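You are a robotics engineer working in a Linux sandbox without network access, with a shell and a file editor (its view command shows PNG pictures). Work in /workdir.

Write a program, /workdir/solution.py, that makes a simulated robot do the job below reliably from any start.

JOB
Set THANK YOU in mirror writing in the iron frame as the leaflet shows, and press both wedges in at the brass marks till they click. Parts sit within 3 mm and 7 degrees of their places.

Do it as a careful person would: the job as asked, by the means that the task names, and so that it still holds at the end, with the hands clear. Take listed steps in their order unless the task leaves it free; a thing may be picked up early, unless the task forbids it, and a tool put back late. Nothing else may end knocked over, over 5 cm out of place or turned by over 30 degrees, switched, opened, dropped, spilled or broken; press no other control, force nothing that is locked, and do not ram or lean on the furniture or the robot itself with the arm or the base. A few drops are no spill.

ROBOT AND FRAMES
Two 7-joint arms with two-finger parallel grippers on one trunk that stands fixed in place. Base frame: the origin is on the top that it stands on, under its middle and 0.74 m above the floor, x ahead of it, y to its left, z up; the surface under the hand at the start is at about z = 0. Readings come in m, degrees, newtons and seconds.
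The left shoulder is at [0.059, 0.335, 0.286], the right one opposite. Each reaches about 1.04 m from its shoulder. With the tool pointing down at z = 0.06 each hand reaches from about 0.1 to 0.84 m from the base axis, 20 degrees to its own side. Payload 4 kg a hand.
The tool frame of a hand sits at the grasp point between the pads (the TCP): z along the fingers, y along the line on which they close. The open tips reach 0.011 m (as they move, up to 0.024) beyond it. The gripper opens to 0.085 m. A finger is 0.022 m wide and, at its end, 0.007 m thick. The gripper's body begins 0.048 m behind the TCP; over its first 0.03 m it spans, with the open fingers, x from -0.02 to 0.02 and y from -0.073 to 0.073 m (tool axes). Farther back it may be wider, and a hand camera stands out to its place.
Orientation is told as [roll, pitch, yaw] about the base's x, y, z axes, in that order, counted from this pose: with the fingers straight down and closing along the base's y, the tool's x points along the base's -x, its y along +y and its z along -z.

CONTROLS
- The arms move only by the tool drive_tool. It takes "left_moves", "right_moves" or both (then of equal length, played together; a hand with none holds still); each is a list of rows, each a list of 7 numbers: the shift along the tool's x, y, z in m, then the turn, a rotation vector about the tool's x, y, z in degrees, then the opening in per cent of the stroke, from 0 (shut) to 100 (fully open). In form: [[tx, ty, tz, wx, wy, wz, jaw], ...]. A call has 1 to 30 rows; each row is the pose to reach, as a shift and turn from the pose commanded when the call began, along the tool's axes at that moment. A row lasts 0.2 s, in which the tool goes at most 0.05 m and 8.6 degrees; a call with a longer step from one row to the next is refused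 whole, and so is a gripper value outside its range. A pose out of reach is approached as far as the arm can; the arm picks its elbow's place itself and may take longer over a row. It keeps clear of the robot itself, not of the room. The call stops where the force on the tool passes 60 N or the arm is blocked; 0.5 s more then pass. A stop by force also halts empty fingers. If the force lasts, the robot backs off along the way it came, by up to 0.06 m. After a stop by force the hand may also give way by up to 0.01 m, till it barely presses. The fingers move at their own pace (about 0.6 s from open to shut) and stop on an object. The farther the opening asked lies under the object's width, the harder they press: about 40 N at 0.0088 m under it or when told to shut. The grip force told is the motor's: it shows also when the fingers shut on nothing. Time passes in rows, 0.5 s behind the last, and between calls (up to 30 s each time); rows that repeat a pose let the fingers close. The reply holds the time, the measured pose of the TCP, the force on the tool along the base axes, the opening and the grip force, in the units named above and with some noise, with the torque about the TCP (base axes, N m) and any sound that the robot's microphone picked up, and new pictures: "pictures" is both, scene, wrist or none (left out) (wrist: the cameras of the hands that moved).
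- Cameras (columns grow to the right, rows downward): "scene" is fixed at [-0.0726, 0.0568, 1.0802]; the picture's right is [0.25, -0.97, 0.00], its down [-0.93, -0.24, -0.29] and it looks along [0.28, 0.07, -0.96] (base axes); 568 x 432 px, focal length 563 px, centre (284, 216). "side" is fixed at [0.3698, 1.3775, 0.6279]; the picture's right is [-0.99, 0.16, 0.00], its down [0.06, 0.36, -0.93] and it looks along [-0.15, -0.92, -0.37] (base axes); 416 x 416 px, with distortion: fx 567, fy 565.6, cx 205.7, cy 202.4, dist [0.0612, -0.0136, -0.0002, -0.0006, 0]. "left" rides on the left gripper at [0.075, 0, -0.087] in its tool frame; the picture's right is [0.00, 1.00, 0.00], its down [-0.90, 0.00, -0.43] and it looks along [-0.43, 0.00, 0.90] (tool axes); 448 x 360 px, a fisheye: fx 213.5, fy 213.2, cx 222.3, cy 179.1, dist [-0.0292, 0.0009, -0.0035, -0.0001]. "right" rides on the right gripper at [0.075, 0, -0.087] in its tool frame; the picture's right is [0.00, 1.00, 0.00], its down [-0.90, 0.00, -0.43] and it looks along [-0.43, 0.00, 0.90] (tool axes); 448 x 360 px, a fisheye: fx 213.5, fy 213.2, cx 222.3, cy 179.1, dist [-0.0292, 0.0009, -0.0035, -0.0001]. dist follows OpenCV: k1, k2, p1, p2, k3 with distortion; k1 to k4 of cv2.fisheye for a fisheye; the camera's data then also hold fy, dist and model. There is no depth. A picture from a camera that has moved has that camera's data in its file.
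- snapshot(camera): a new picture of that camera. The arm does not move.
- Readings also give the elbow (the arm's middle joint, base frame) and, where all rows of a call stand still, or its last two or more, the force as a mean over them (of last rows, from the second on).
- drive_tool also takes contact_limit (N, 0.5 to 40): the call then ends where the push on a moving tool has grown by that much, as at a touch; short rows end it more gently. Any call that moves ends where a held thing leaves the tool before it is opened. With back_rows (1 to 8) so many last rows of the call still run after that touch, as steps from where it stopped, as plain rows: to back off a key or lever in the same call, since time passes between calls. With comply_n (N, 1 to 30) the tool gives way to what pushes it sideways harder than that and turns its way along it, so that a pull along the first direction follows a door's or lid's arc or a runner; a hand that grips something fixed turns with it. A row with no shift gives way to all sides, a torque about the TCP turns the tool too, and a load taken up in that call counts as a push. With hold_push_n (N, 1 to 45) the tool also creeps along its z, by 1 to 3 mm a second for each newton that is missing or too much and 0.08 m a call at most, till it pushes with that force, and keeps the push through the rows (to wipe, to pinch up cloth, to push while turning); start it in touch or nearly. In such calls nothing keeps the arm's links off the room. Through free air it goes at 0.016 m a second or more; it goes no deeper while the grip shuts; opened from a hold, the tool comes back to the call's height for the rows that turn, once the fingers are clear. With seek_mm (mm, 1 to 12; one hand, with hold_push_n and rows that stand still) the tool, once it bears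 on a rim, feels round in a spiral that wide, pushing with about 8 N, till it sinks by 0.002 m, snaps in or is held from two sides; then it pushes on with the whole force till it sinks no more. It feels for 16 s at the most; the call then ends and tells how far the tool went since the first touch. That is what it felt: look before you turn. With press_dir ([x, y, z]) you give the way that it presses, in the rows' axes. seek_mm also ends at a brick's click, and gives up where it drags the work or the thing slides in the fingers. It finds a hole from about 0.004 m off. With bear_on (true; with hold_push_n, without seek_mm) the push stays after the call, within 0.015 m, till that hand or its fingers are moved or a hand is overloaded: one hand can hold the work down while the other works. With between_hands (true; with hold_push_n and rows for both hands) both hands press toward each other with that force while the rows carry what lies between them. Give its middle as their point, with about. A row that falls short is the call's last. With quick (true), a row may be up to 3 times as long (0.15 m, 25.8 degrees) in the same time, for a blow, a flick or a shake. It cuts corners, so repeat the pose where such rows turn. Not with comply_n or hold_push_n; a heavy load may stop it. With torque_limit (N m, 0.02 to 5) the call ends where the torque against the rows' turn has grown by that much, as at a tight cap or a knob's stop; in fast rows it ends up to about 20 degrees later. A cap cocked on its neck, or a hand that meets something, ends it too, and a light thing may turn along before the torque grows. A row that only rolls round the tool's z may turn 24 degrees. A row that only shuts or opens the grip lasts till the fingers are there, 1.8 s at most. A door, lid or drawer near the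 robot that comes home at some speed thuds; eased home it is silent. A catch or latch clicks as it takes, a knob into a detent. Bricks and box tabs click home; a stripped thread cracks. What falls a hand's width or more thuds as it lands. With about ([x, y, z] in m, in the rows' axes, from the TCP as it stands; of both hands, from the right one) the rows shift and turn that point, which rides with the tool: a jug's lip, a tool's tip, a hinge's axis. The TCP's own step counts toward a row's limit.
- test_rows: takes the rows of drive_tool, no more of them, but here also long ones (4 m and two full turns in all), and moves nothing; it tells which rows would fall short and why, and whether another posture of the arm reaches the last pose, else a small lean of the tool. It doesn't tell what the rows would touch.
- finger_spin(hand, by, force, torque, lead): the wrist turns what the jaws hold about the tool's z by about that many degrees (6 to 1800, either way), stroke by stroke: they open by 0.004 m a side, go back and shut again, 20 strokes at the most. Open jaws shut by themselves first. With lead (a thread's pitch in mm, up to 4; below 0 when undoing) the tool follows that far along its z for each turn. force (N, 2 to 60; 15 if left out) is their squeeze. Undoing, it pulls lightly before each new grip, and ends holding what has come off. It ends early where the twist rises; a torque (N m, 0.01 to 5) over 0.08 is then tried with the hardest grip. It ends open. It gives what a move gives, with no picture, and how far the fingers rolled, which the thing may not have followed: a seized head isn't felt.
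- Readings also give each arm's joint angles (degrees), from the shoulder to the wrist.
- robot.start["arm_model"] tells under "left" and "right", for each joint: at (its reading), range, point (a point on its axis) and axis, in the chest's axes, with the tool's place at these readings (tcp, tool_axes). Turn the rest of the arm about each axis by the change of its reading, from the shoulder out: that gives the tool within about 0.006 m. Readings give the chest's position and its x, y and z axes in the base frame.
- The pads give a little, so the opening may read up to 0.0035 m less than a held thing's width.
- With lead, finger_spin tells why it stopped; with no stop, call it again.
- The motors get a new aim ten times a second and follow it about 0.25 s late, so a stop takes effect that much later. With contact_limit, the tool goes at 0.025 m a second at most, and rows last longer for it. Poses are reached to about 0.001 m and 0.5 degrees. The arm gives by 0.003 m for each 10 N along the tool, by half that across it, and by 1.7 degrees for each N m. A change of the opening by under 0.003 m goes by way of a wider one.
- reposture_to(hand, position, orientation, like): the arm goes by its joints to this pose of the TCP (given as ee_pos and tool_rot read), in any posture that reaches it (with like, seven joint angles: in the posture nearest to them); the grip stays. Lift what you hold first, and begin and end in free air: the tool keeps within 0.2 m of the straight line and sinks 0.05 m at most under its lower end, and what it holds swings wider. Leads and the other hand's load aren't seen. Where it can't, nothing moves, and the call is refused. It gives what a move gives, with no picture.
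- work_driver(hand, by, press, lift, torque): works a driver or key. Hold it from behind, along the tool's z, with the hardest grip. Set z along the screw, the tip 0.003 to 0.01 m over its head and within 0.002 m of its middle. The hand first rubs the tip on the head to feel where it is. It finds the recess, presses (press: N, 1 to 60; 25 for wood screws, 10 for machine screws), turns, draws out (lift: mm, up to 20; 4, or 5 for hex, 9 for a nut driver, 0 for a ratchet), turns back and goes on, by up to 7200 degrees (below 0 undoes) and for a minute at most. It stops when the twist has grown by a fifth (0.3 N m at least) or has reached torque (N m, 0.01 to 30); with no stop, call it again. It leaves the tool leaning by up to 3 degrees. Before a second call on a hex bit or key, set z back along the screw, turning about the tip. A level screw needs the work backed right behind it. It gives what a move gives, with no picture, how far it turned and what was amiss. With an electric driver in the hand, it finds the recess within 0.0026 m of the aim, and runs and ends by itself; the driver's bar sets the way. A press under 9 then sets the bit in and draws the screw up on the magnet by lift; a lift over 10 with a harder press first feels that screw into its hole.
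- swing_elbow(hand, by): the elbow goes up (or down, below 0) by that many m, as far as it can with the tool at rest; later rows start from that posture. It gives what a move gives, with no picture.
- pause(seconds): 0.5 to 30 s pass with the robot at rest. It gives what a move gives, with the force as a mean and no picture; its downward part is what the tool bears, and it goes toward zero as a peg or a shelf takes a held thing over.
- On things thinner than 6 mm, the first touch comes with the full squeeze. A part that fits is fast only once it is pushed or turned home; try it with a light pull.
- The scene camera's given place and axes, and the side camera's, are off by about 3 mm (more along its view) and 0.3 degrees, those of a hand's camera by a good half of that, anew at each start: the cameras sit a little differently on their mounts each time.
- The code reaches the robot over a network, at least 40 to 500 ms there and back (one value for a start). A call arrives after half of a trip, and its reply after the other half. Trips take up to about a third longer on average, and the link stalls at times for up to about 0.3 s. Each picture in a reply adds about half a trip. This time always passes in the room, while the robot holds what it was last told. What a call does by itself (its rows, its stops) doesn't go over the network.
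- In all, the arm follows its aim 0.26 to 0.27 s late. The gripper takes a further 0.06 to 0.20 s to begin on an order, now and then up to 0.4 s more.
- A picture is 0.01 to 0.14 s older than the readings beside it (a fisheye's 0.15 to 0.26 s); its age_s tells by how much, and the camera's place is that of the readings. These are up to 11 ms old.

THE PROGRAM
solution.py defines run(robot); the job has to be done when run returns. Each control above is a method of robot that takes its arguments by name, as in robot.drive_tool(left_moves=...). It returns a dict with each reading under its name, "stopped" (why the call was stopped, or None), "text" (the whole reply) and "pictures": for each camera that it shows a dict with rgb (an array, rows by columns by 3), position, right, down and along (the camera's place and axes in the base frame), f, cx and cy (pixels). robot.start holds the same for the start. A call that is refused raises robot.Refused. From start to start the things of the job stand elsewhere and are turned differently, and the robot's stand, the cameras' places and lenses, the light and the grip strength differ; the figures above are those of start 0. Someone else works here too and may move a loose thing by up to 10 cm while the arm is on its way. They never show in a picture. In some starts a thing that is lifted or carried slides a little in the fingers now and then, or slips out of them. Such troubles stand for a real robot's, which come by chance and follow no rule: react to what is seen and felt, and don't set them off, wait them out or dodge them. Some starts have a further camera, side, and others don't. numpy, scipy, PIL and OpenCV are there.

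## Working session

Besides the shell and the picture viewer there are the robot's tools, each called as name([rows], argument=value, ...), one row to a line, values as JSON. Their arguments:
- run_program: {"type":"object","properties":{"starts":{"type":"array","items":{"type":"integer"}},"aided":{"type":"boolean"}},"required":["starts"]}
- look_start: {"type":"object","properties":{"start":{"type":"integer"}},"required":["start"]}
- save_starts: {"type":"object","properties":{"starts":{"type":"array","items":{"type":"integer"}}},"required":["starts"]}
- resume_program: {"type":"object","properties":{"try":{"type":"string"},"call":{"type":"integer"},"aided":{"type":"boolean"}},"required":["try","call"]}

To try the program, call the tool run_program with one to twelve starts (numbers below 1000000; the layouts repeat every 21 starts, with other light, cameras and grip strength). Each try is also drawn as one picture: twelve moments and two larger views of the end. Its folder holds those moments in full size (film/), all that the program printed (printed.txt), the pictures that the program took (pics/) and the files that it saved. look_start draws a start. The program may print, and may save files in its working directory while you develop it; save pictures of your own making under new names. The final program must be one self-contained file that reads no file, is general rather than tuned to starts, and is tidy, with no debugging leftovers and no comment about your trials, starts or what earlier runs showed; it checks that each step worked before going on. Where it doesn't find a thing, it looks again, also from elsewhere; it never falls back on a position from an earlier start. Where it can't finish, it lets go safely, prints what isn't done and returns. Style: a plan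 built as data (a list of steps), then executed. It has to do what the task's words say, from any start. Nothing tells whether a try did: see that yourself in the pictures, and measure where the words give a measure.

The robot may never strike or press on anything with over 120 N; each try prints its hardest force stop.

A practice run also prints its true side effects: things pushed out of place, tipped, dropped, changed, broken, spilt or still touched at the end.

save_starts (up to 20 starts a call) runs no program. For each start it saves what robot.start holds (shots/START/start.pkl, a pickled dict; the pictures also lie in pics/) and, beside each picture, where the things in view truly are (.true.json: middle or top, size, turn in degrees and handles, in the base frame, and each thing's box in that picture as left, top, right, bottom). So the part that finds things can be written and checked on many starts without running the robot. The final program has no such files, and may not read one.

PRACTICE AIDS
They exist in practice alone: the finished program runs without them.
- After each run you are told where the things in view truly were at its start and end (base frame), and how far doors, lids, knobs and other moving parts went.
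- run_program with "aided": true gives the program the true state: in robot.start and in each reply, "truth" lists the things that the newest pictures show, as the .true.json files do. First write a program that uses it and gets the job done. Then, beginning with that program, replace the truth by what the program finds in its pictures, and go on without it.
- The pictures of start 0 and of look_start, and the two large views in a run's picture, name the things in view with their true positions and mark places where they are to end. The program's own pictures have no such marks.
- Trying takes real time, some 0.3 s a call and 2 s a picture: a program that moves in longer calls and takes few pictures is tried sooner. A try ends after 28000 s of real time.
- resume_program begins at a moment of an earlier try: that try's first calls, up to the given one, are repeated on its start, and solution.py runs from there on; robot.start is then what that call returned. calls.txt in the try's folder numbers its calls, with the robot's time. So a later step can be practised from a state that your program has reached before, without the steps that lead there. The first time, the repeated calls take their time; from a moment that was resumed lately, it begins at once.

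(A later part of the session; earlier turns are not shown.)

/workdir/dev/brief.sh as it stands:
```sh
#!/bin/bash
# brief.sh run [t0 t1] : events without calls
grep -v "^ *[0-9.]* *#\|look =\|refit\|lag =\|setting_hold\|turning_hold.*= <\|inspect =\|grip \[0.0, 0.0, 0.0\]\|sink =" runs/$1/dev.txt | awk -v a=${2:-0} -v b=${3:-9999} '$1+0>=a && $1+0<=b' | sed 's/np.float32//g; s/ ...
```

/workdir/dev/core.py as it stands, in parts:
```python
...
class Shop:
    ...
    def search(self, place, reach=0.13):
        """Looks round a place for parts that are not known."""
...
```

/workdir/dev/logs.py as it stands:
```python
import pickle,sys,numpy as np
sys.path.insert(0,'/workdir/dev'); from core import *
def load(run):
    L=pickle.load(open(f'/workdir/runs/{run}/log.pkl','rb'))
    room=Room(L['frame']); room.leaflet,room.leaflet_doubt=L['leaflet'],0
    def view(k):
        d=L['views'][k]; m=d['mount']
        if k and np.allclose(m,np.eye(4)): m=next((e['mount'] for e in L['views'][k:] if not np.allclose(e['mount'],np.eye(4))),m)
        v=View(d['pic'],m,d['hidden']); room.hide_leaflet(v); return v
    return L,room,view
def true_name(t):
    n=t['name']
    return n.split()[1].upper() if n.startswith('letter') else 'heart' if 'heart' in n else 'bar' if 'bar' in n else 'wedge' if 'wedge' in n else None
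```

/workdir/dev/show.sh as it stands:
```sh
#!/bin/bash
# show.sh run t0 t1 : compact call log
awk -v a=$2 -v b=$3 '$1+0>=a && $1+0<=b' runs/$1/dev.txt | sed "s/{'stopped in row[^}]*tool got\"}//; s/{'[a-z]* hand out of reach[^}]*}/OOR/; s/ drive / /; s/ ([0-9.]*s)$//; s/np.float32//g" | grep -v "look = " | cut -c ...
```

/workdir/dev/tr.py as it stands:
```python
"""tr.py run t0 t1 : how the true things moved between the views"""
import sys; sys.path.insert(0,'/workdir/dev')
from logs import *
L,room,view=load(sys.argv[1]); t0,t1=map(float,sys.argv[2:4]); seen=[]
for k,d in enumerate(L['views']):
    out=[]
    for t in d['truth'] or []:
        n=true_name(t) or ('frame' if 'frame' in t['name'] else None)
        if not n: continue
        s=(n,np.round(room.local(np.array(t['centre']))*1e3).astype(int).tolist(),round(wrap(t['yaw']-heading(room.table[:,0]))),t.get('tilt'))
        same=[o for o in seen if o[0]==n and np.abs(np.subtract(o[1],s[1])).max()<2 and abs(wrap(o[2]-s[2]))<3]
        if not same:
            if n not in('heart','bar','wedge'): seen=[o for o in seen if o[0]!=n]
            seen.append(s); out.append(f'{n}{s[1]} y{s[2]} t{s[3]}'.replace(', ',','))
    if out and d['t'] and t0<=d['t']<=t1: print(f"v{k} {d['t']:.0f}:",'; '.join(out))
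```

```bash
cd /workdir && bash dev/brief.sh 022_start38 0 9999 130 | grep -n "locate\|!!\|carry_out\|misplaced" | tail -48
```

```text
102: 799.0 !! heart at 44, -7 mm: the heart is not in its place
104: 801.0 > carry_out heart at 44, -7 mm
108: 840.7 !! heart at 44, -7 mm: the fingers shut to 0 mm on the block
110: 842.0 > carry_out heart at 44, -7 mm
117: 897.0   locate Y v80 [7.6, -3.8, 0.0] 2.3 [(1.22), (4.13), (3.71)] False frame [-0.5, -0.2]
118: 897.0   locate O v80 [1.7, -3.0, 0.0] 0.1 [(0.18), (0.15), (0.84)] True frame [-0.5, -0.2]
119: 897.0   locate U v80 [1.0, -2.1, 0.0] 0.7 [(0.13), (0.07), None] True frame [-0.5, -0.2]
120: 897.0   locate heart v80 [-0.5, -1.9, 0.0] 0.0 [(0.08), (0.08), None] True frame [-0.5, -0.2]
121: 897.0   locate T v80 [0.5, -0.2, 0.0] 0.8 [(0.07), (0.08), (0.9)] True frame [-0.5, -0.2]
122: 897.0   locate H v80 [0.3, -0.3, 0.0] 0.3 [(0.16), (0.32), (0.59)] True frame [-0.5, -0.2]
123: 897.0   locate A v80 [-0.2, -0.2, 0.0] 0.9 [(0.11), (0.11), (0.64)] True frame [-0.5, -0.2]
124: 897.0   locate N v80 [-0.5, -0.1, 0.0] 0.7 [(0.12), (0.1), None] True frame [-0.5, -0.2]
125: 897.0   locate K v80 [-0.7, -0.4, 0.0] 0.8 [(0.09), (0.09), None] True frame [-0.5, -0.2]
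126: 901.6   locate Y v81 [7.8, -4.0, 0.0] 2.3 [(0.99), (10.36), (12.78)] False frame [-0.7, -0.1]
127: 901.6   misplaced = [9]
128: 901.6 !! Y at 21, -7 mm: the Y has been knocked out of its place
130: 903.6 > carry_out Y at 21, -7 mm
134: 913.7 !! Y at 21, -7 mm: the block is not as it was seen
136: 916.0 > carry_out Y at 21, -7 mm
137: 919.1   locate O v84 [1.8, -3.1, 0.0] 0.3 [(0.16), (0.11), (0.87)] True frame [-0.3, 0.1]
138: 919.1   locate U v84 [1.2, -2.1, 0.0] 1.1 [(0.14), (0.06), None] True frame [-0.3, 0.1]
139: 919.1   locate heart v84 [-0.2, -2.1, 0.0] 2.1 [(0.04), (0.04), None] True frame [-0.3, 0.1]
140: 919.1   locate T v84 [0.6, -0.4, 0.0] 0.2 [(0.06), (0.07), (0.87)] True frame [-0.3, 0.1]
141: 919.1   locate H v84 [0.5, -0.2, 0.0] 0.3 [(0.12), (0.33), (0.59)] True frame [-0.3, 0.1]
142: 919.1   locate A v84 [0.2, -0.2, 0.0] 0.4 [(0.12), (0.11), (0.67)] True frame [-0.3, 0.1]
143: 919.1   locate N v84 [-0.2, -0.4, 0.0] 1.0 [(0.12), (0.08), (0.67)] True frame [-0.3, 0.1]
144: 919.1   locate K v84 [-0.4, -0.5, 0.0] 0.4 [(0.08), (0.08), None] True frame [-0.3, 0.1]
145: 919.1   misplaced = []
148: 942.1 !! Y at 21, -7 mm: the Y met something on its way down
153: 960.7 > carry_out Y at 21, -7 mm
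154: 964.8   locate O v89 [2.1, -3.2, 0.0] 2.9 [(0.16), (0.14), (0.88)] True frame [-0.4, 0.1]
155: 964.8   locate U v89 [1.2, -2.2, 0.0] 1.8 [(0.17), (0.09), None] True frame [-0.4, 0.1]
156: 964.8   locate heart v89 [0.1, -2.4, 0.0] 0.2 [(0.03), (0.04), None] True frame [-0.4, 0.1]
157: 964.8   locate T v89 [0.8, -0.4, 0.0] 0.5 [(0.07), (0.07), (0.89)] True frame [-0.4, 0.1]
158: 964.8   locate H v89 [0.8, -0.4, 0.0] 0.6 [(0.12), (0.33), (0.59)] True frame [-0.4, 0.1]
159: 964.8   locate A v89 [0.3, -0.4, 0.0] 0.1 [(0.13), (0.26), (0.77)] True frame [-0.4, 0.1]
160: 964.8   locate N v89 [-0.1, -0.6, 0.0] 0.7 [(0.13), (0.1), (0.69)] True frame [-0.4, 0.1]
161: 964.8   locate K v89 [-0.4, -0.4, 0.0] 0.5 [(0.09), (0.1), (0.88)] True frame [-0.4, 0.1]
162: 964.8   misplaced = []
167: 982.7 !! Y at 21, -7 mm: the block is not as it was seen
169: 985.0 > carry_out Y at 21, -7 mm
173:1021.8   locate Y v95 [-1.8, -0.3, 0.0] 0.3 [(0.07), (0.09), (0.78)] True frame [-0.1, -0.5]
174:1021.8 > carry_out heart at 44, -7 mm
184:1107.5   locate heart v103 [-2.2, -6.1, 0.0] 0.9 [(0.17), (0.17), (0.24)] False frame [0.1, -0.4]
185:1111.5   locate heart v104 [-0.9, -6.2, 0.0] 0.1 [(0.05), (0.05), (0.06)] False frame [-0.7, -0.1]
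186:1111.5 !! heart at 44, -7 mm: the heart is not in its place
189:    self.carry_out(self.plan[len(self.done)])
195:  File "/workdir/dev/core.py", line 2045, in carry_out
```

```bash
cd /workdir && bash dev/brief.sh 022_start38 0 800 130 | grep "locate\|!!\|carry_out\|misplaced" | cut -c1-110; bash dev/show.sh 022_start38 752 842 112 | sed 's/ q\[.*//'
```

```text
 112.7 > carry_out K at -44, 30 mm
 167.3   locate K v19 [-0.6, -0.7, 0.0] 0.0 [(0.08), (0.11), (0.91)] True frame [0.3, -0.1]
 167.3 > carry_out N at -22, 30 mm
 221.5   locate N v24 [1.4, -0.2, 0.0] 0.5 [(0.19), (0.23), (0.85)] True frame [-1.0, -0.0]
 221.5 > carry_out A at 0, 30 mm
 267.9   locate A v27 [0.8, -1.0, 0.0] 0.1 [(0.13), (0.11), (0.11)] True frame [-1.0, -0.0]
 267.9 > carry_out H at 23, 30 mm
 305.5   locate H v30 [0.7, -1.3, 0.0] 1.7 [(0.14), (0.11), (0.71)] True frame [0.1, 0.0]
 305.5 > carry_out T at 44, 30 mm
 348.6   locate T v33 [0.2, -0.6, 0.0] 0.4 [(0.12), (0.11), (0.48)] True frame [0.3, -0.8]
 348.6 > carry_out bar at 0, 11 mm
 406.9   locate bar v36 [-0.4, -0.8, 0.0] 0.0 [(0.23)] True frame [0.4, -0.7]
 406.9 > carry_out heart at -44, -7 mm
 442.6   locate heart v39 [-0.4, -0.6, 0.0] 0.5 [(0.08), (0.1), (0.12)] True frame [-0.1, -0.1]
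 442.6 > carry_out U at -23, -7 mm
 512.4   locate U v45 [1.0, -0.6, 0.0] 0.6 [(0.11), (0.15), (0.7)] True frame [-1.0, -0.2]
 512.4 > carry_out O at -1, -7 mm
 600.9   locate O v54 [-0.8, -0.6, 0.0] 1.2 [(0.14), (0.14), (0.84)] True frame [-0.0, -0.3]
 600.9 > carry_out Y at 21, -7 mm
 639.5   locate Y v57 [-1.7, -0.3, 0.0] 0.5 [(0.06), (0.09), (0.78)] True frame [0.6, -0.2]
 639.5 > carry_out heart at 44, -7 mm
 687.7   locate heart v60 [-1.8, -4.9, 0.0] 1.1 [(0.19), (0.2), (0.21)] False frame [-0.2, -0.4]
 691.7   locate heart v61 [-1.0, -5.3, 0.0] 0.3 [(0.05), (0.05), (0.06)] False frame [-0.5, 0.1]
 691.7 !! heart at 44, -7 mm: the heart is not in its place
 693.7 > carry_out heart at 44, -7 mm
 751.5   locate Y v67 [7.6, -3.8, 0.0] 2.2 [(0.09), (0.07), (0.07)] True frame [-0.4, -0.2]
 751.5   locate O v67 [-0.1, -2.2, 0.0] 0.4 [(0.18), (0.19), (0.81)] True frame [-0.4, -0.2]
 751.5   locate U v67 [-0.0, -2.5, 0.0] 0.4 [(0.12), (0.09), None] True frame [-0.4, -0.2]
 751.5   locate heart v67 [-0.2, -2.2, 0.0] 0.5 [(0.03), (0.03), None] True frame [-0.4, -0.2]
 751.5   locate T v67 [0.9, -0.2, 0.0] 0.3 [(0.08), (0.08), (0.78)] True frame [-0.4, -0.2]
 751.5   locate H v67 [0.8, -0.5, 0.0] 0.0 [(0.13), (0.35), (0.54)] True frame [-0.4, -0.2]
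 751.5   locate A v67 [0.2, -0.4, 0.0] 0.3 [(0.13), (0.27), (0.77)] True frame [-0.4, -0.2]
 751.5   locate N v67 [-0.1, -0.5, 0.0] 1.1 [(0.16), (0.11), (0.75)] True frame [-0.4, -0.2]
 751.5   locate K v67 [-0.4, -0.6, 0.0] 0.3 [(0.09), (0.09), (0.9)] True frame [-0.4, -0.2]
 751.5   misplaced = []
 794.9   locate heart v70 [-1.2, -5.1, 0.0] 2.0 [(0.18), (0.18), (0.3)] False frame [-0.7, -0.4]
 799.0   locate heart v71 [-0.9, -5.2, 0.0] 0.8 [(0.11), (0.12), (0.12)] False frame [-0.3, 0.1]
 799.0 !! heart at 44, -7 mm: the heart is not in its place
    self.carry_out(self.plan[len(self.done)])
  File "/workdir/dev/core.py", line 2045, in carry_out
 755.2     #391 l n6 c [137.5, -2.1, 103.6] w85.1 F[-0.4, 0.3, -0.1]  
 756.6   refit v68 <heart [135.1, -5.0, 20.5] yaw60.4 t0 m0.03 l3.80>
 756.6   read block  [66, 68] <heart [135.3, -5.0, 20.5] yaw60.1 t0 m0.04 l3.91>
 759.5     #394 l n3 c [137.4, -1.9, 79.6] w37.8 F[-0.4, -1.8, -0.7]  
 761.6     #395 l n6 c4 [136.9, -2.8, 54.2] w37.8 F[0.1, -0.5, -0.1]  
 762.9     #396 l n2 c4 [136.6, -1.0, 49.8] w37.8 F[0.4, 0.2, 0.4]  
 764.3     #397 l n1 c [136.7, -1.1, 50.3] w25.0 F[1.1, 0.3, 0.2]  
 766.0     #398 l n4 c [135.7, -0.1, 105.6] w25.0 F[-0.1, -0.6, -0.4]  
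 766.0   lag = [7.551 3.768]
 769.0     #399 l n11 c [48.1, -8.7, 95.0] w25.0 F[-0.1, -0.1, 0.1]  
 770.5   grip [0.0, 0.0, 0.0] [0.0, 0.0, 0.0]
 772.5     #402 l n2 c [57.6, -12.8, 83.2] w25.0 F[-0.0, -0.3, -0.3]  
 774.5     #403 l n5 c3 [60.4, -12.3, 70.9] w25.0 F[-0.4, 0.4, -0.2]  
 780.5     #404 l n26 c2.0 [44.8, -12.7, 71.4] w25.0 F[1.8, -0.1, 0.2] TOUCH 26 
 781.8     #405 l n2 c [44.8, -12.9, 70.9] w25.0 F[2.2, -0.1, 0.5]  
 785.5     #406 l n14 c9 [45.3, -12.4, 55.3] w25.0 F[-0.9, 0.9, 7.0]  
 785.5   sink = -0.02962
 786.8     #407 l n2 c [45.5, -12.4, 55.4] w25.0 F[-0.3, -0.3, 5.6]  
 788.4     #408 l n10 c2.0 [45.3, -12.3, 55.5] w25.0 F[-0.1, 0.9, 1.2] TOUCH 4  
 790.2     #409 l n1 c [45.3, -12.3, 55.5] w28.9 F[-0.1, 0.6, 0.0]  
 792.1     #410 l n5 c [45.6, -12.5, 109.8] w28.9 F[0.3, -0.4, 0.0]  
 792.1   let_go = <heart [41.5, -12.4, 25.7] yaw-0.0 t0 m0.00 l0.00>
 793.6     #411 l n1 c [45.6, -12.6, 109.4] w85.3 F[0.1, -0.0, -0.8]  
 794.9   locate heart v70 [-1.2, -5.1, 0.0] 2.0 [(0.18), (0.18), (0.3)] False frame [-0.7, -0.4]
 797.6     #414 l n5 c [-38.7, 10.1, 120.7] w85.3 F[-0.4, 0.1, 0.0]  
 799.0   locate heart v71 [-0.9, -5.2, 0.0] 0.8 [(0.11), (0.12), (0.12)] False frame [-0.3, 0.1]
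 799.0 !! heart at 44, -7 mm: the heart is not in its place
 799.0 > recover
 801.0 > carry_out heart at 44, -7 mm
 801.0 > inspect <heart [42.4, -12.5, 25.5] yaw-0.8 t0 m0.00 l0.00>
 803.4     #418 l n7 c [28.1, 5.2, 102.1] w85.3 F[-0.2, -0.6, -0.5]  
 804.8   refit v72 <heart [41.4, -12.6, 25.5] yaw-1.4 t0 m0.13 l0.00>
 812.2     #421 l n29 c [43.1, -14.8, 107.3] w85.3 F[0.0, 0.1, 0.2]  
 813.5   read block thorough [72, 73] <heart [41.5, -12.6, 25.5] yaw-0.9 t0 m0.12 l0.94>
 813.5   inspect = <heart [41.5, -12.6, 25.5] yaw-0.9 t0 m0.12 l0.94>
 813.5   turning_hold <heart [41.5, -12.6, 25.5] yaw-0.9 t0 m0.12 l0.94> = <left w25 g6 a[0.0, 0.0, -1.0] p[-0.0
 813.5 > take <heart [41.5, -12.6, 25.5] yaw-0.9 t0 m0.12 l0.94> <left w25 g6 a[0.0, 0.0, -1.0] p[-0.0, 0.0, 33.
 828.0     #424 l n23 c [41.3, -12.5, 112.8] w85.3 F[-0.3, 0.4, -0.1]  
 829.3   refit v74 <heart [41.3, -12.8, 25.5] yaw-3.5 t0 m0.13 l0.94>
 832.0     #427 l n3 c [41.1, -12.1, 88.4] w37.1 F[-0.3, -0.1, -0.2]  
 834.1     #428 l n6 c4 [41.1, -13.4, 62.7] w37.1 F[0.4, -0.1, -0.3]  
 835.4     #429 l n2 c4 [40.8, -12.6, 58.6] w37.1 F[-0.1, -0.4, 0.1]  
 837.1     #430 l n1 c [42.4, -12.9, 61.1] w0.2 F[-0.1, 0.1, 3.5]  
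 839.0     #431 l n1 c [42.4, -13.0, 61.0] w36.9 F[-0.8, 0.2, -0.1]  
 840.7     #432 l n4 c [39.8, -13.0, 109.9] w36.9 F[0.1, -0.7, -0.3]  
 840.7 !! heart at 44, -7 mm: the fingers shut to 0 mm on the block
 840.7 > recover
 842.0 > carry_out heart at 44, -7 mm
 842.0 > inspect <heart [41.3, -12.8, 25.5] yaw-3.5 t0 m0.13 l0.00>
```

```bash
cd /workdir && bash dev/show.sh 022_start38 660 688 112 | sed 's/ q\[.*//'; for r in 022_start37 022_start39 022_start43 022_start44 022_start46 022_start53 022_start55 021_start27 021_start28; do echo $r; grep -A22 "carry_out" runs/$r/dev.txt >/dev/null; awk '/carry_out (T|heart) at 44/{f=1} /locate/{if(f)print; f=0} f&&/c9 /{g=1} g{print; if(/let_go/)g=0}' runs/$r/dev.txt | sed "s/{'stopped in row[^}]*tool got\"}//; s/ q\[.*//; s/np.float32//g" | grep "#\|locate" | grep -v "n1 c \|n5 c " | cut -c1-100; done
```

```text
 661.5     #343 l n4 c [-79.7, -157.4, 96.7] w24.9 F[0.1, -0.3, -0.7]  
 661.5   lag = [0 1.273]
 664.4     #344 l n10 c [47.4, -6.9, 93.2] w24.9 F[-0.2, 0.4, 0.3]  
 665.7   grip [0.0, 0.0, 0.0] [0.0, 0.0, 0.0]
 667.9     #347 l n2 c [50.8, -9.1, 81.9] w24.9 F[-0.8, 0.8, 0.0]  
 669.9     #348 l n5 c3 [52.2, -11.1, 69.1] w24.9 F[-0.1, -0.2, 0.2]  
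 673.5     #349 l n15 c2.0 [44.7, -10.2, 70.4] w24.9 F[1.6, -0.2, -0.5] TOUCH 14 
 674.8     #350 l n2 c [44.4, -10.8, 70.6] w24.9 F[2.1, -0.3, -1.1]  
 678.5     #351 l n14 c9 [45.1, -11.3, 54.5] w24.9 F[1.6, 0.5, 6.8]  
 678.5   sink = -0.2121
 679.7     #352 l n2 c [45.1, -11.2, 54.5] w24.9 F[0.4, 0.4, 5.9]  
 681.5     #353 l n7 c2.0 [45.3, -11.2, 54.6] w24.9 F[0.6, 0.6, 3.1] TOUCH 5  
 683.0     #354 l n1 c [44.8, -11.4, 51.5] w28.9 F[0.2, 0.4, 0.1]  
 684.8     #355 l n5 c [44.7, -11.2, 106.7] w28.9 F[-0.1, -0.8, -0.9]  
 684.8   let_go = <heart [42.1, -11.2, 25.4] yaw-0.2 t0 m0.00 l0.00>
 686.3     #356 l n1 c [44.7, -11.4, 106.9] w85.1 F[-0.6, 0.6, -0.2]  
 687.7   locate heart v60 [-1.8, -4.9, 0.0] 1.1 [(0.19), (0.2), (0.21)] False frame [-0.2, -0.4]
022_start37
 384.8     #214 drive l n14 c9 [45.8, 27.7, 50.9] w24.9 F[0.9, 0.8, 7.6]  
 385.9     #215 drive l n2 c [46.1, 27.7, 50.9] w24.9 F[-0.2, 0.1, 6.5]  
 387.3     #216 drive l n6 c2.0 [46.1, 27.8, 50.9] w24.9 F[0.1, -0.4, 3.3] TOUCH 4  
 392.9   locate T v45 [-0.4, -1.9, 0.0] 1.2 [(0.11), (0.1), (0.49)] True frame [0.3, 0.1]
 640.1     #368 drive l n14 c9 [45.2, -10.3, 55.0] w25.0 F[1.1, 0.7, 1.1] TOUCH 14 
 641.3     #369 drive l n2 c [45.0, -10.2, 56.0] w25.0 F[1.7, -0.6, -0.5]  
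 643.5     #370 drive l n7 c2.0 [45.4, -7.5, 56.2] w25.0 F[0.5, -0.5, 0.4] TOUCH 7  
 648.9   locate heart v66 [-1.8, -3.3, 0.0] 1.9 [(0.16), (0.17), (0.17)] True frame [0.3, -0.0]
022_start39
 395.3     #234 drive r n14 c9 [47.8, 27.7, 50.5] w25.1 F[0.9, -0.6, 1.1] TOUCH 14 
 396.4     #235 drive r n2 c [47.9, 28.7, 51.6] w25.1 F[0.2, 0.1, -0.4]  
 398.1     #236 drive r n6 c2.0 [47.7, 29.6, 51.5] w25.1 F[1.2, -0.5, -0.4] TOUCH 6  
 403.5   locate T v46 [1.6, -0.2, 0.0] 0.3 [(0.08), (0.08), (0.77)] True frame [-0.9, 0.1]
 651.9     #401 drive l n14 c9 [44.1, -10.5, 54.8] w24.7 F[1.6, 0.7, 1.6] TOUCH 14 
 653.0     #402 drive l n2 c [43.8, -10.0, 55.6] w24.7 F[1.6, -1.1, -0.4]  
 655.0     #403 drive l n7 c2.0 [43.9, -6.8, 55.9] w24.7 F[2.0, -1.3, -0.3]  
 660.0   locate heart v69 [-1.2, -0.5, 0.0] 0.7 [(0.05), (0.05), (0.05)] True frame [0.1, -0.0]
022_start43
 308.4     #164 drive l n14 c9 [46.0, 27.3, 51.3] w25.0 F[1.6, 0.9, 8.9]  
 309.5     #165 drive l n2 c [46.1, 27.3, 51.3] w25.0 F[0.9, 0.1, 7.2]  
 311.2     #166 drive l n6 c2.0 [46.1, 27.5, 51.4] w25.0 F[0.3, 0.4, 1.1] TOUCH 5  
 316.9   locate T v33 [-0.0, -2.1, 0.0] 1.6 [(0.08), (0.06), (0.51)] True frame [-0.2, 0.2]
 695.1     #383 drive r n14 c9 [45.5, -10.4, 54.2] w25.3 F[2.1, -0.3, 1.0] TOUCH 14 
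 696.2     #384 drive r n2 c [46.1, -10.6, 55.5] w25.3 F[0.0, -0.3, -0.7]  
 698.2     #385 drive r n6 c2.0 [45.9, -6.9, 56.4] w25.3 F[1.2, -1.2, -0.2]  
 704.0   locate heart v69 [-1.1, -1.1, 0.0] 1.8 [(0.06), (0.05), (0.05)] True frame [-0.3, 0.6]
022_start44
 451.8     #228 drive r n14 c9 [47.4, 28.6, 51.0] w24.6 F[3.1, 0.4, 0.4] TOUCH 14 
 453.0     #229 drive r n2 c [47.4, 28.0, 51.8] w24.6 F[1.2, 0.6, -0.6]  
 455.0     #230 drive r n6 c2.0 [47.7, 29.4, 51.6] w24.6 F[0.2, -0.5, -0.1] TOUCH 6  
 461.0   locate T v41 [-0.9, 0.2, 0.0] 1.0 [(0.1), (0.1), (0.48)] True frame [0.7, -0.1]
 938.4     #473 drive r n14 c9 [44.5, -11.0, 54.4] w24.9 F[2.0, -0.1, 1.8] TOUCH 14 
 939.7     #474 drive r n2 c [44.9, -10.6, 55.0] w24.9 F[1.3, 0.2, -1.3]  
 942.2     #475 drive r n7 c2.0 [45.0, -6.7, 54.9] w24.9 F[0.1, -0.1, -0.3] TOUCH 7  
 948.4   locate heart v76 [-2.2, -0.5, 0.0] 0.1 [(0.06), (0.07), (0.09)] True frame [0.8, 0.3]
022_start46
 835.1     #474 drive r n14 c9 [46.4, 28.1, 51.0] w25.2 F[3.5, -0.1, 0.0] TOUCH 14 
 836.1     #475 drive r n2 c [46.3, 28.0, 51.7] w25.2 F[2.0, 1.1, -0.8]  
 837.9     #476 drive r n6 c2.0 [46.5, 29.4, 50.9] w25.2 F[2.5, 0.6, 0.1] TOUCH 6  
 843.1   locate T v104 [1.5, -0.5, 0.0] 0.3 [(0.08), (0.08), (0.77)] True frame [-0.6, 0.4]
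1083.8     #625 drive r n14 c9 [46.1, -10.3, 56.5] w24.5 F[1.4, -0.4, 0.7] TOUCH 12 
1084.7     #626 drive r n2 c [46.7, -9.7, 57.8] w24.5 F[-0.1, 0.6, -1.1]  
1087.0     #627 drive r n7 c2.0 [46.0, -6.7, 57.7] w24.5 F[1.8, 0.3, 0.2] TOUCH 7  
1092.0   locate heart v123 [0.6, -0.8, 0.0] 0.8 [(0.05), (0.05), (0.05)] True frame [-1.0, 0.4]
022_start53
 501.2     #249 drive r n14 c9 [46.0, 28.2, 50.9] w24.7 F[2.9, -0.9, 1.1] TOUCH 14 
 502.4     #250 drive r n2 c [46.3, 28.1, 52.2] w24.7 F[0.8, 0.5, -0.7]  
 504.5     #251 drive r n5 c2.0 [46.4, 30.1, 52.2] w24.7 F[0.0, -1.9, -0.4] TOUCH 5  
 511.0   locate T v48 [0.1, 0.1, 0.0] 0.1 [(0.09), (0.07), (0.47)] True frame [-0.3, -0.1]
 799.1     #421 drive r n14 c9 [45.0, -9.2, 54.8] w24.9 F[1.8, -0.8, 1.5] TOUCH 14 
 800.3     #422 drive r n2 c [45.1, -8.9, 55.7] w24.9 F[0.3, -0.6, -0.3]  
 802.6     #423 drive r n6 c2.0 [45.2, -6.6, 56.0] w24.9 F[0.4, -0.4, -0.3] TOUCH 6  
 808.9   locate heart v72 [-0.2, -1.7, 0.0] 0.0 [(0.1), (0.06), (0.06)] True frame [-1.0, 0.3]
022_start55
 306.5     #178 drive l n14 c9 [45.8, 27.9, 51.2] w24.7 F[1.6, 0.5, 7.7]  
 307.5     #179 drive l n2 c [46.2, 27.8, 51.1] w24.7 F[-0.6, 0.4, 6.1]  
 309.1     #180 drive l n6 c2.0 [46.2, 27.9, 51.2] w24.7 F[0.9, -0.8, 1.1] TOUCH 5  
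 314.4   locate T v34 [-0.3, -2.0, 0.0] 0.0 [(0.09), (0.08), (0.48)] True frame [0.1, 0.0]
 663.5     #399 drive r n14 c9 [45.3, -9.6, 54.6] w24.8 F[0.8, -0.4, 0.8] TOUCH 14 
 664.5     #400 drive r n2 c [45.4, -9.4, 55.3] w24.8 F[1.3, -0.2, -0.1]  
 666.7     #401 drive r n6 c2.0 [45.4, -6.7, 55.5] w24.8 F[1.3, -0.6, 0.0] TOUCH 6  
 671.9   locate heart v67 [-1.3, -0.5, 0.0] 0.5 [(0.04), (0.04), (0.04)] True frame [-0.2, -0.4]
021_start27
 477.5     #259 drive r n14 c9 [47.0, 27.7, 51.8] w24.8 F[2.2, 0.5, 0.5] TOUCH 14 
 478.6     #260 drive r n2 c [46.8, 28.2, 53.8] w24.8 F[2.8, 0.0, 0.1]  
 480.6     #261 drive r n6 c2.0 [47.0, 29.7, 53.2] w24.8 F[0.3, -1.2, -0.2] TOUCH 6  
 486.3   locate T v49 [1.8, -0.2, 0.0] 0.2 [(0.1), (0.09), (0.79)] True frame [-0.5, 0.0]
 735.7     #414 drive l n14 c9 [45.3, -10.6, 54.4] w25.2 F[2.5, 0.8, 1.1] TOUCH 14 
 736.9     #415 drive l n2 c [45.2, -10.2, 55.6] w25.2 F[2.6, -0.3, -1.4]  
 739.0     #416 drive l n6 c2.0 [45.8, -6.9, 56.8] w25.2 F[1.5, -1.3, -0.1]  
 744.7   locate heart v70 [0.6, -0.8, 0.0] 0.4 [(0.05), (0.06), (0.05)] True frame [-0.9, 0.2]
021_start28
 499.1     #280 drive l n14 c9 [46.1, 27.9, 50.4] w24.7 F[0.4, 1.3, 8.6]  
 500.1     #281 drive l n2 c [46.4, 27.8, 50.4] w24.7 F[-1.2, -0.3, 5.1]  
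 501.7     #282 drive l n5 c2.0 [46.4, 27.9, 50.4] w24.7 F[0.4, -0.1, 3.3] TOUCH 5  
 506.8   locate T v57 [0.0, -1.8, 0.0] 0.5 [(0.1), (0.08), (0.52)] True frame [-0.1, -0.1]
 795.0     #459 drive r n14 c9 [46.1, -9.3, 54.4] w24.8 F[1.5, -0.6, 0.7] TOUCH 14 
 796.1     #460 drive r n2 c [46.3, -9.1, 55.2] w24.8 F[1.9, 0.3, -0.7]  
 798.0     #461 drive r n5 c2.0 [46.4, -6.9, 56.3] w24.8 F[0.8, -0.4, 0.6] TOUCH 5  
 803.6   locate heart v83 [-0.6, -0.5, 0.0] 1.2 [(0.07), (0.06), (0.06)] True frame [-0.4, -0.2]
```

```bash
cd /workdir && bash dev/brief.sh 022_start38 840 1022 150 | grep -v "locate" | cut -c1-140; python dev/tr.py 022_start38 800 1022 | cut -c1-150
```

```text
 840.7 !! heart at 44, -7 mm: the fingers shut to 0 mm on the block
 840.7 > recover
 842.0 > carry_out heart at 44, -7 mm
 842.0 > inspect <heart [41.3, -12.8, 25.5] yaw-3.5 t0 m0.13 l0.00>
 853.5   read block thorough [75, 76] <heart [41.7, -12.3, 25.5] yaw-2.6 t0 m0.14 l0.69>
 853.5 > take <heart [41.7, -12.3, 25.5] yaw-2.6 t0 m0.14 l0.69> <left w25 g3 a[0.0, 0.0, -1.0] p[-0.0, 0.0, 28.0] ->[135.0, -5.0, 20.5]>
 876.0 > put_down [135.0, -5.0, 20.5]
 889.8   let_go = <heart [134.4, -5.4, 20.7] yaw44.9 t0 m0.00 l0.00>
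 892.6   read block  [79] <heart [135.2, -5.6, 20.5] yaw46.8 t0 m0.22 l0.20>
 901.6   misplaced = [9]
 901.6 !! Y at 21, -7 mm: the Y has been knocked out of its place
 901.6 > recover
 903.6 > carry_out Y at 21, -7 mm
 903.6 > inspect <Y [28.2, -11.3, 25.5] yaw-2.3 t0 m0.00 l0.00>
 908.6 > search [28.2, -11.3, 25.5]
 913.7   discover = [<Y [119.8, -21.1, 20.5] yaw46.7 t0 m0.06 l4.00>]
 913.7 !! Y at 21, -7 mm: the block is not as it was seen
 913.7 > recover
 916.0 > carry_out Y at 21, -7 mm
 919.1   misplaced = []
 919.1 > take <Y [119.8, -21.1, 20.5] yaw46.8 t0 m0.06 l4.00> <left w25 g6 a[0.0, 0.0, -1.0] p[4.0, 0.0, 29.0] ->[20.8, -7.2, 25.5]>
 924.0   read block  [83, 85] <Y [119.6, -21.4, 20.5] yaw47.5 t0 m0.09 l2.92>
 942.1 !! Y at 21, -7 mm: the Y met something on its way down
 942.1 > recover
 945.1 > put_down [15.0, -140.0, 11.5]
 957.6   let_go = <Y [15.0, -140.0, 18.2] yaw59.7 t0 m0.00 l0.00>
 960.7   read block  [88] <O [22.0, -133.9, 11.5] yaw136.7 t180 m0.58 l0.12>
 960.7 > carry_out Y at 21, -7 mm
 964.8   misplaced = []
 964.8 > inspect <Y [15.0, -140.0, 18.2] yaw59.7 t0 m0.00 l0.00>
 975.2   read block thorough [90, 91] <A [17.7, -140.2, 11.5] yaw148.2 t180 m0.63 l0.04>
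 975.2 > search [15.0, -140.0, 18.2]
 982.7   discover = [<heart [36.3, -121.0, 11.5] yaw-118.4 t0 m0.33 l0.28> <Y [16.3, -142.5, 11.5] yaw56.7 t0 m0.06 l4.32>]
 982.7 !! Y at 21, -7 mm: the block is not as it was seen
 982.7 > recover
 985.0 > carry_out Y at 21, -7 mm
 985.0 > take <Y [16.3, -142.5, 11.5] yaw56.7 t0 m0.06 l4.32> <left w25 g6 a[0.0, 0.0, -1.0] p[4.0, 0.0, 29.0] ->[20.7, -7.2, 25.5]>
 988.1   read block  [92, 93] <Y [16.3, -142.8, 11.5] yaw57.1 t0 m0.08 l2.84>
1018.8   let_go = <Y [18.4, -7.8, 25.4] yaw-0.1 t0 m0.00 l0.00>
1021.8 > carry_out heart at 44, -7 mm
1021.8 > inspect <heart [36.3, -121.0, 11.5] yaw-118.7 t0 m0.33 l0.28>
v78 880: Y[121,-20,65] y48 t1; O[0,-10,26] y-1 t0; U[-22,-9,26] y-1 t0; heart[137,-5,65] y46 t1
v79 893: Y[119,-21,21] y47 t0; heart[136,-5,21] y46 t0
v86 938: Y[22,-8,66] y1 t2; heart[44,-8,66] y-2 t1
v87 950: Y[17,-141,57] y61 t2; heart[29,-120,57] y58 t2
v88 961: Y[17,-142,12] y57 t0; heart[36,-120,15] y65 t24
v94 1002: Y[23,-6,65] y0 t0
v95 1022: Y[20,-8,26] y0 t0; O[-2,-11,26] y0 t0; U[-24,-9,26] y0 t0
```

```bash
cd /workdir && for r in 37 39 43 44 46 53 55; do echo "== $r"; cat runs/022_start$r/printed.txt | cut -c1-140; done; bash dev/show.sh 022_start46 62 80 175
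```

```text
== 37
real 1329 views 84
== 39
486 U at -23, -7 mm: the block has slipped out of the fingers
real 1396 views 92
== 43
753 wedge at -28, -37 mm: the wedge looks different from near by
real 1479 views 86
== 44
743 Y at 21, -7 mm: the block has slipped out of the fingers
real 1866 views 97
== 46
76 K at -44, 30 mm: the right hand did not get to its goal (it fell short)
405 A at 0, 30 mm: the block has slipped out of the fingers
407 A at 0, 30 mm: the left hand did not get to its goal (stopped in row 1 (left hand): the held thing left the tool; the commanded pose is 
676 A at 0, 30 mm: no A is to be found
867 bar at 0, 11 mm: the fingers shut to 0 mm on the bar
1134 bar at 0, -26 mm: the fingers shut to 0 mm on the bar
1246 bar at 0, -26 mm: the bar has moved
real 2234 views 159
== 53
173 K at -44, 30 mm: the block is not as it was seen
real 1560 views 90
== 55
232 H at 23, 30 mm: the fingers shut to 0 mm on the block
240 H at 23, 30 mm: the block is not as it was seen
real 1528 views 98
  64.1     #29 swing r n0 c [54.7, -2.0, 88.4] w85.3 F[-0.4, 0.2, -0.2]  OOR q[174,-33,156,116,0,42,120]
  66.9     #30 r n11 c [14.8, -29.7, 103.5] w85.3 F[-0.4, -0.3, 0.0]   q[175,-26,139,128,29,36,18]
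  69.0     #33 swing r n0 c [14.9, -29.7, 103.3] w85.3 F[-1.0, -0.3, -0.3]  OOR q[175,-26,139,128,29,36,18]
  72.2     #34 r n13 c [-25.4, -25.1, 101.5] w85.3 F[-0.6, -0.5, -1.0]   q[176,-30,128,129,39,38,-76]
  74.2     #37 swing r n0 c [-25.5, -25.2, 101.4] w85.3 F[-0.6, -0.4, 0.6]  OOR q[176,-29,128,129,39,38,-76]
  76.5     #38 r n11 c [-38.8, -1.7, 96.1] w85.3 F[0.2, 0.4, 0.4]  OOR q[175,-64,92,122,67,82,-147]
  76.5 !! K at -44, 30 mm: the right hand did not get to its goal (it fell short)
  76.5 > recover
  79.2     #40 l n5 c [-277.6, 227.3, 617.8] w85.0 F[-0.3, 0.4, -0.6]   q[18,-10,-5,58,0,111,-2]
```

```bash
cd /workdir && bash dev/show.sh 022_start46 0 64 175 | sed 's/ w85.* q/ q/'; bash dev/show.sh 022_start46 76 125 175 | grep " r " | sed 's/ w85.* q/ q/'; echo; for r in runs/02[12]*; do echo -n "$r "; grep -o " [lr] n.*q\[.*" $r/dev.txt | python -c "
import sys,re
Q={'l':[],'r':[]}
for l in sys.stdin: Q[l[1]].append([int(x) for x in re.search(r'q\[(.*)\]',l)[1].split(',')])
import numpy as np
for h in 'lr': q=np.array(Q[h]); print(h,'q1',q[:,0].min(),q[:,0].max(),'q3',q[:,2].min(),q[:,2].max(),end=' | ')
print()"; done
```

```text
   0.0 > park right
   4.9     #1 swing r n0 c [310.3, -157.5, 310.8] q[17,20,50,88,-16,80,-145]
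   9.7     #2 r n21 c [245.5, -320.1, 569.4] q[24,-14,40,69,17,102,-16]
   9.7 > survey
  12.1     #3 l n9 c [38.4, 36.8, 93.4] q[46,55,-5,60,-7,75,134]
  16.5     #6 l n13 c [-18.0, 29.0, 98.5] q[67,42,20,87,-17,54,63]
  21.3     #9 l n14 c [-29.4, -17.1, 104.5] q[85,46,43,88,-35,60,-18]
  24.1     #12 swing l n0 c [-28.9, -17.2, 105.0] q[73,42,21,87,-17,54,-32]
  27.3     #13 l n13 c [12.2, -51.8, 90.9] q[88,59,44,64,-24,76,-111]
  31.4     #16 swing l n0 c [15.6, -46.6, 91.3] q[72,54,7,63,7,73,-130]
  36.9     #17 l n24 c [-107.7, -171.1, 151.9] q[74,36,-14,86,15,57,-78]
  44.8     #20 l n30 c [-226.5, -91.7, 197.6] q[16,39,-69,108,14,54,77]
  46.0     #21 l n3 c [-227.2, -89.7, 136.8] q[20,44,-63,113,19,45,77]
  47.1 > park left
  49.7     #24 swing l n0 c [-226.0, -90.1, 137.1] q[47,28,-19,114,-22,46,118]
  54.7     #25 l n22 c [-242.0, 263.0, 569.4] q[17,-8,-2,68,-1,100,1]
  60.5     #26 r n26 c [54.5, -2.1, 88.3] q[151,-50,115,116,39,51,79]
  76.5     #38 r n11 c [-38.8, -1.7, 96.1] q[175,-64,92,122,67,82,-147]
  81.3     #41 r n5 c [-72.6, -36.2, 147.7] q[175,-41,97,125,50,68,-139]
  94.9     #45 swing r n0 c [-71.1, -42.7, 147.6] q[175,-42,97,125,50,68,-139]
  99.1     #46 r n18 c [269.4, -351.7, 572.8] q[56,-28,44,68,42,116,-40]

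runs/021_start27 l q1 -42 101 q3 -39 56 | r q1 3 96 q3 -59 49 | 
runs/021_start28 l q1 20 100 q3 -64 41 | r q1 -45 62 q3 -68 46 | 
runs/021_start34 l q1 18 90 q3 -72 45 | r q1 -39 96 q3 -37 60 | 
runs/021_start45 l q1 11 108 q3 -71 64 | r q1 -48 90 q3 -57 57 | 
runs/022_start31 l q1 20 89 q3 -66 45 | r q1 -66 81 q3 -55 54 | 
runs/022_start33 l q1 20 95 q3 -64 47 | r q1 -75 86 q3 -59 64 | 
runs/022_start37 l q1 13 89 q3 -62 47 | r q1 -44 62 q3 -55 31 | 
runs/022_start38 l q1 13 88 q3 -66 46 | r q1 -36 70 q3 -60 50 | 
runs/022_start39 l q1 20 91 q3 -68 46 | r q1 -29 88 q3 -62 45 | 
runs/022_start43 l q1 20 89 q3 -68 46 | r q1 -44 86 q3 -68 46 | 
runs/022_start44 l q1 16 89 q3 -64 47 | r q1 -176 -36 q3 -176 -13 | 
runs/022_start46 l q1 -2 104 q3 -69 44 | r q1 -39 176 q3 -63 156 | 
runs/022_start53 l q1 -50 102 q3 -46 73 | r q1 -1 93 q3 -55 42 | 
runs/022_start55 l q1 1 102 q3 -73 39 | r q1 -176 83 q3 -170 41 | 
```

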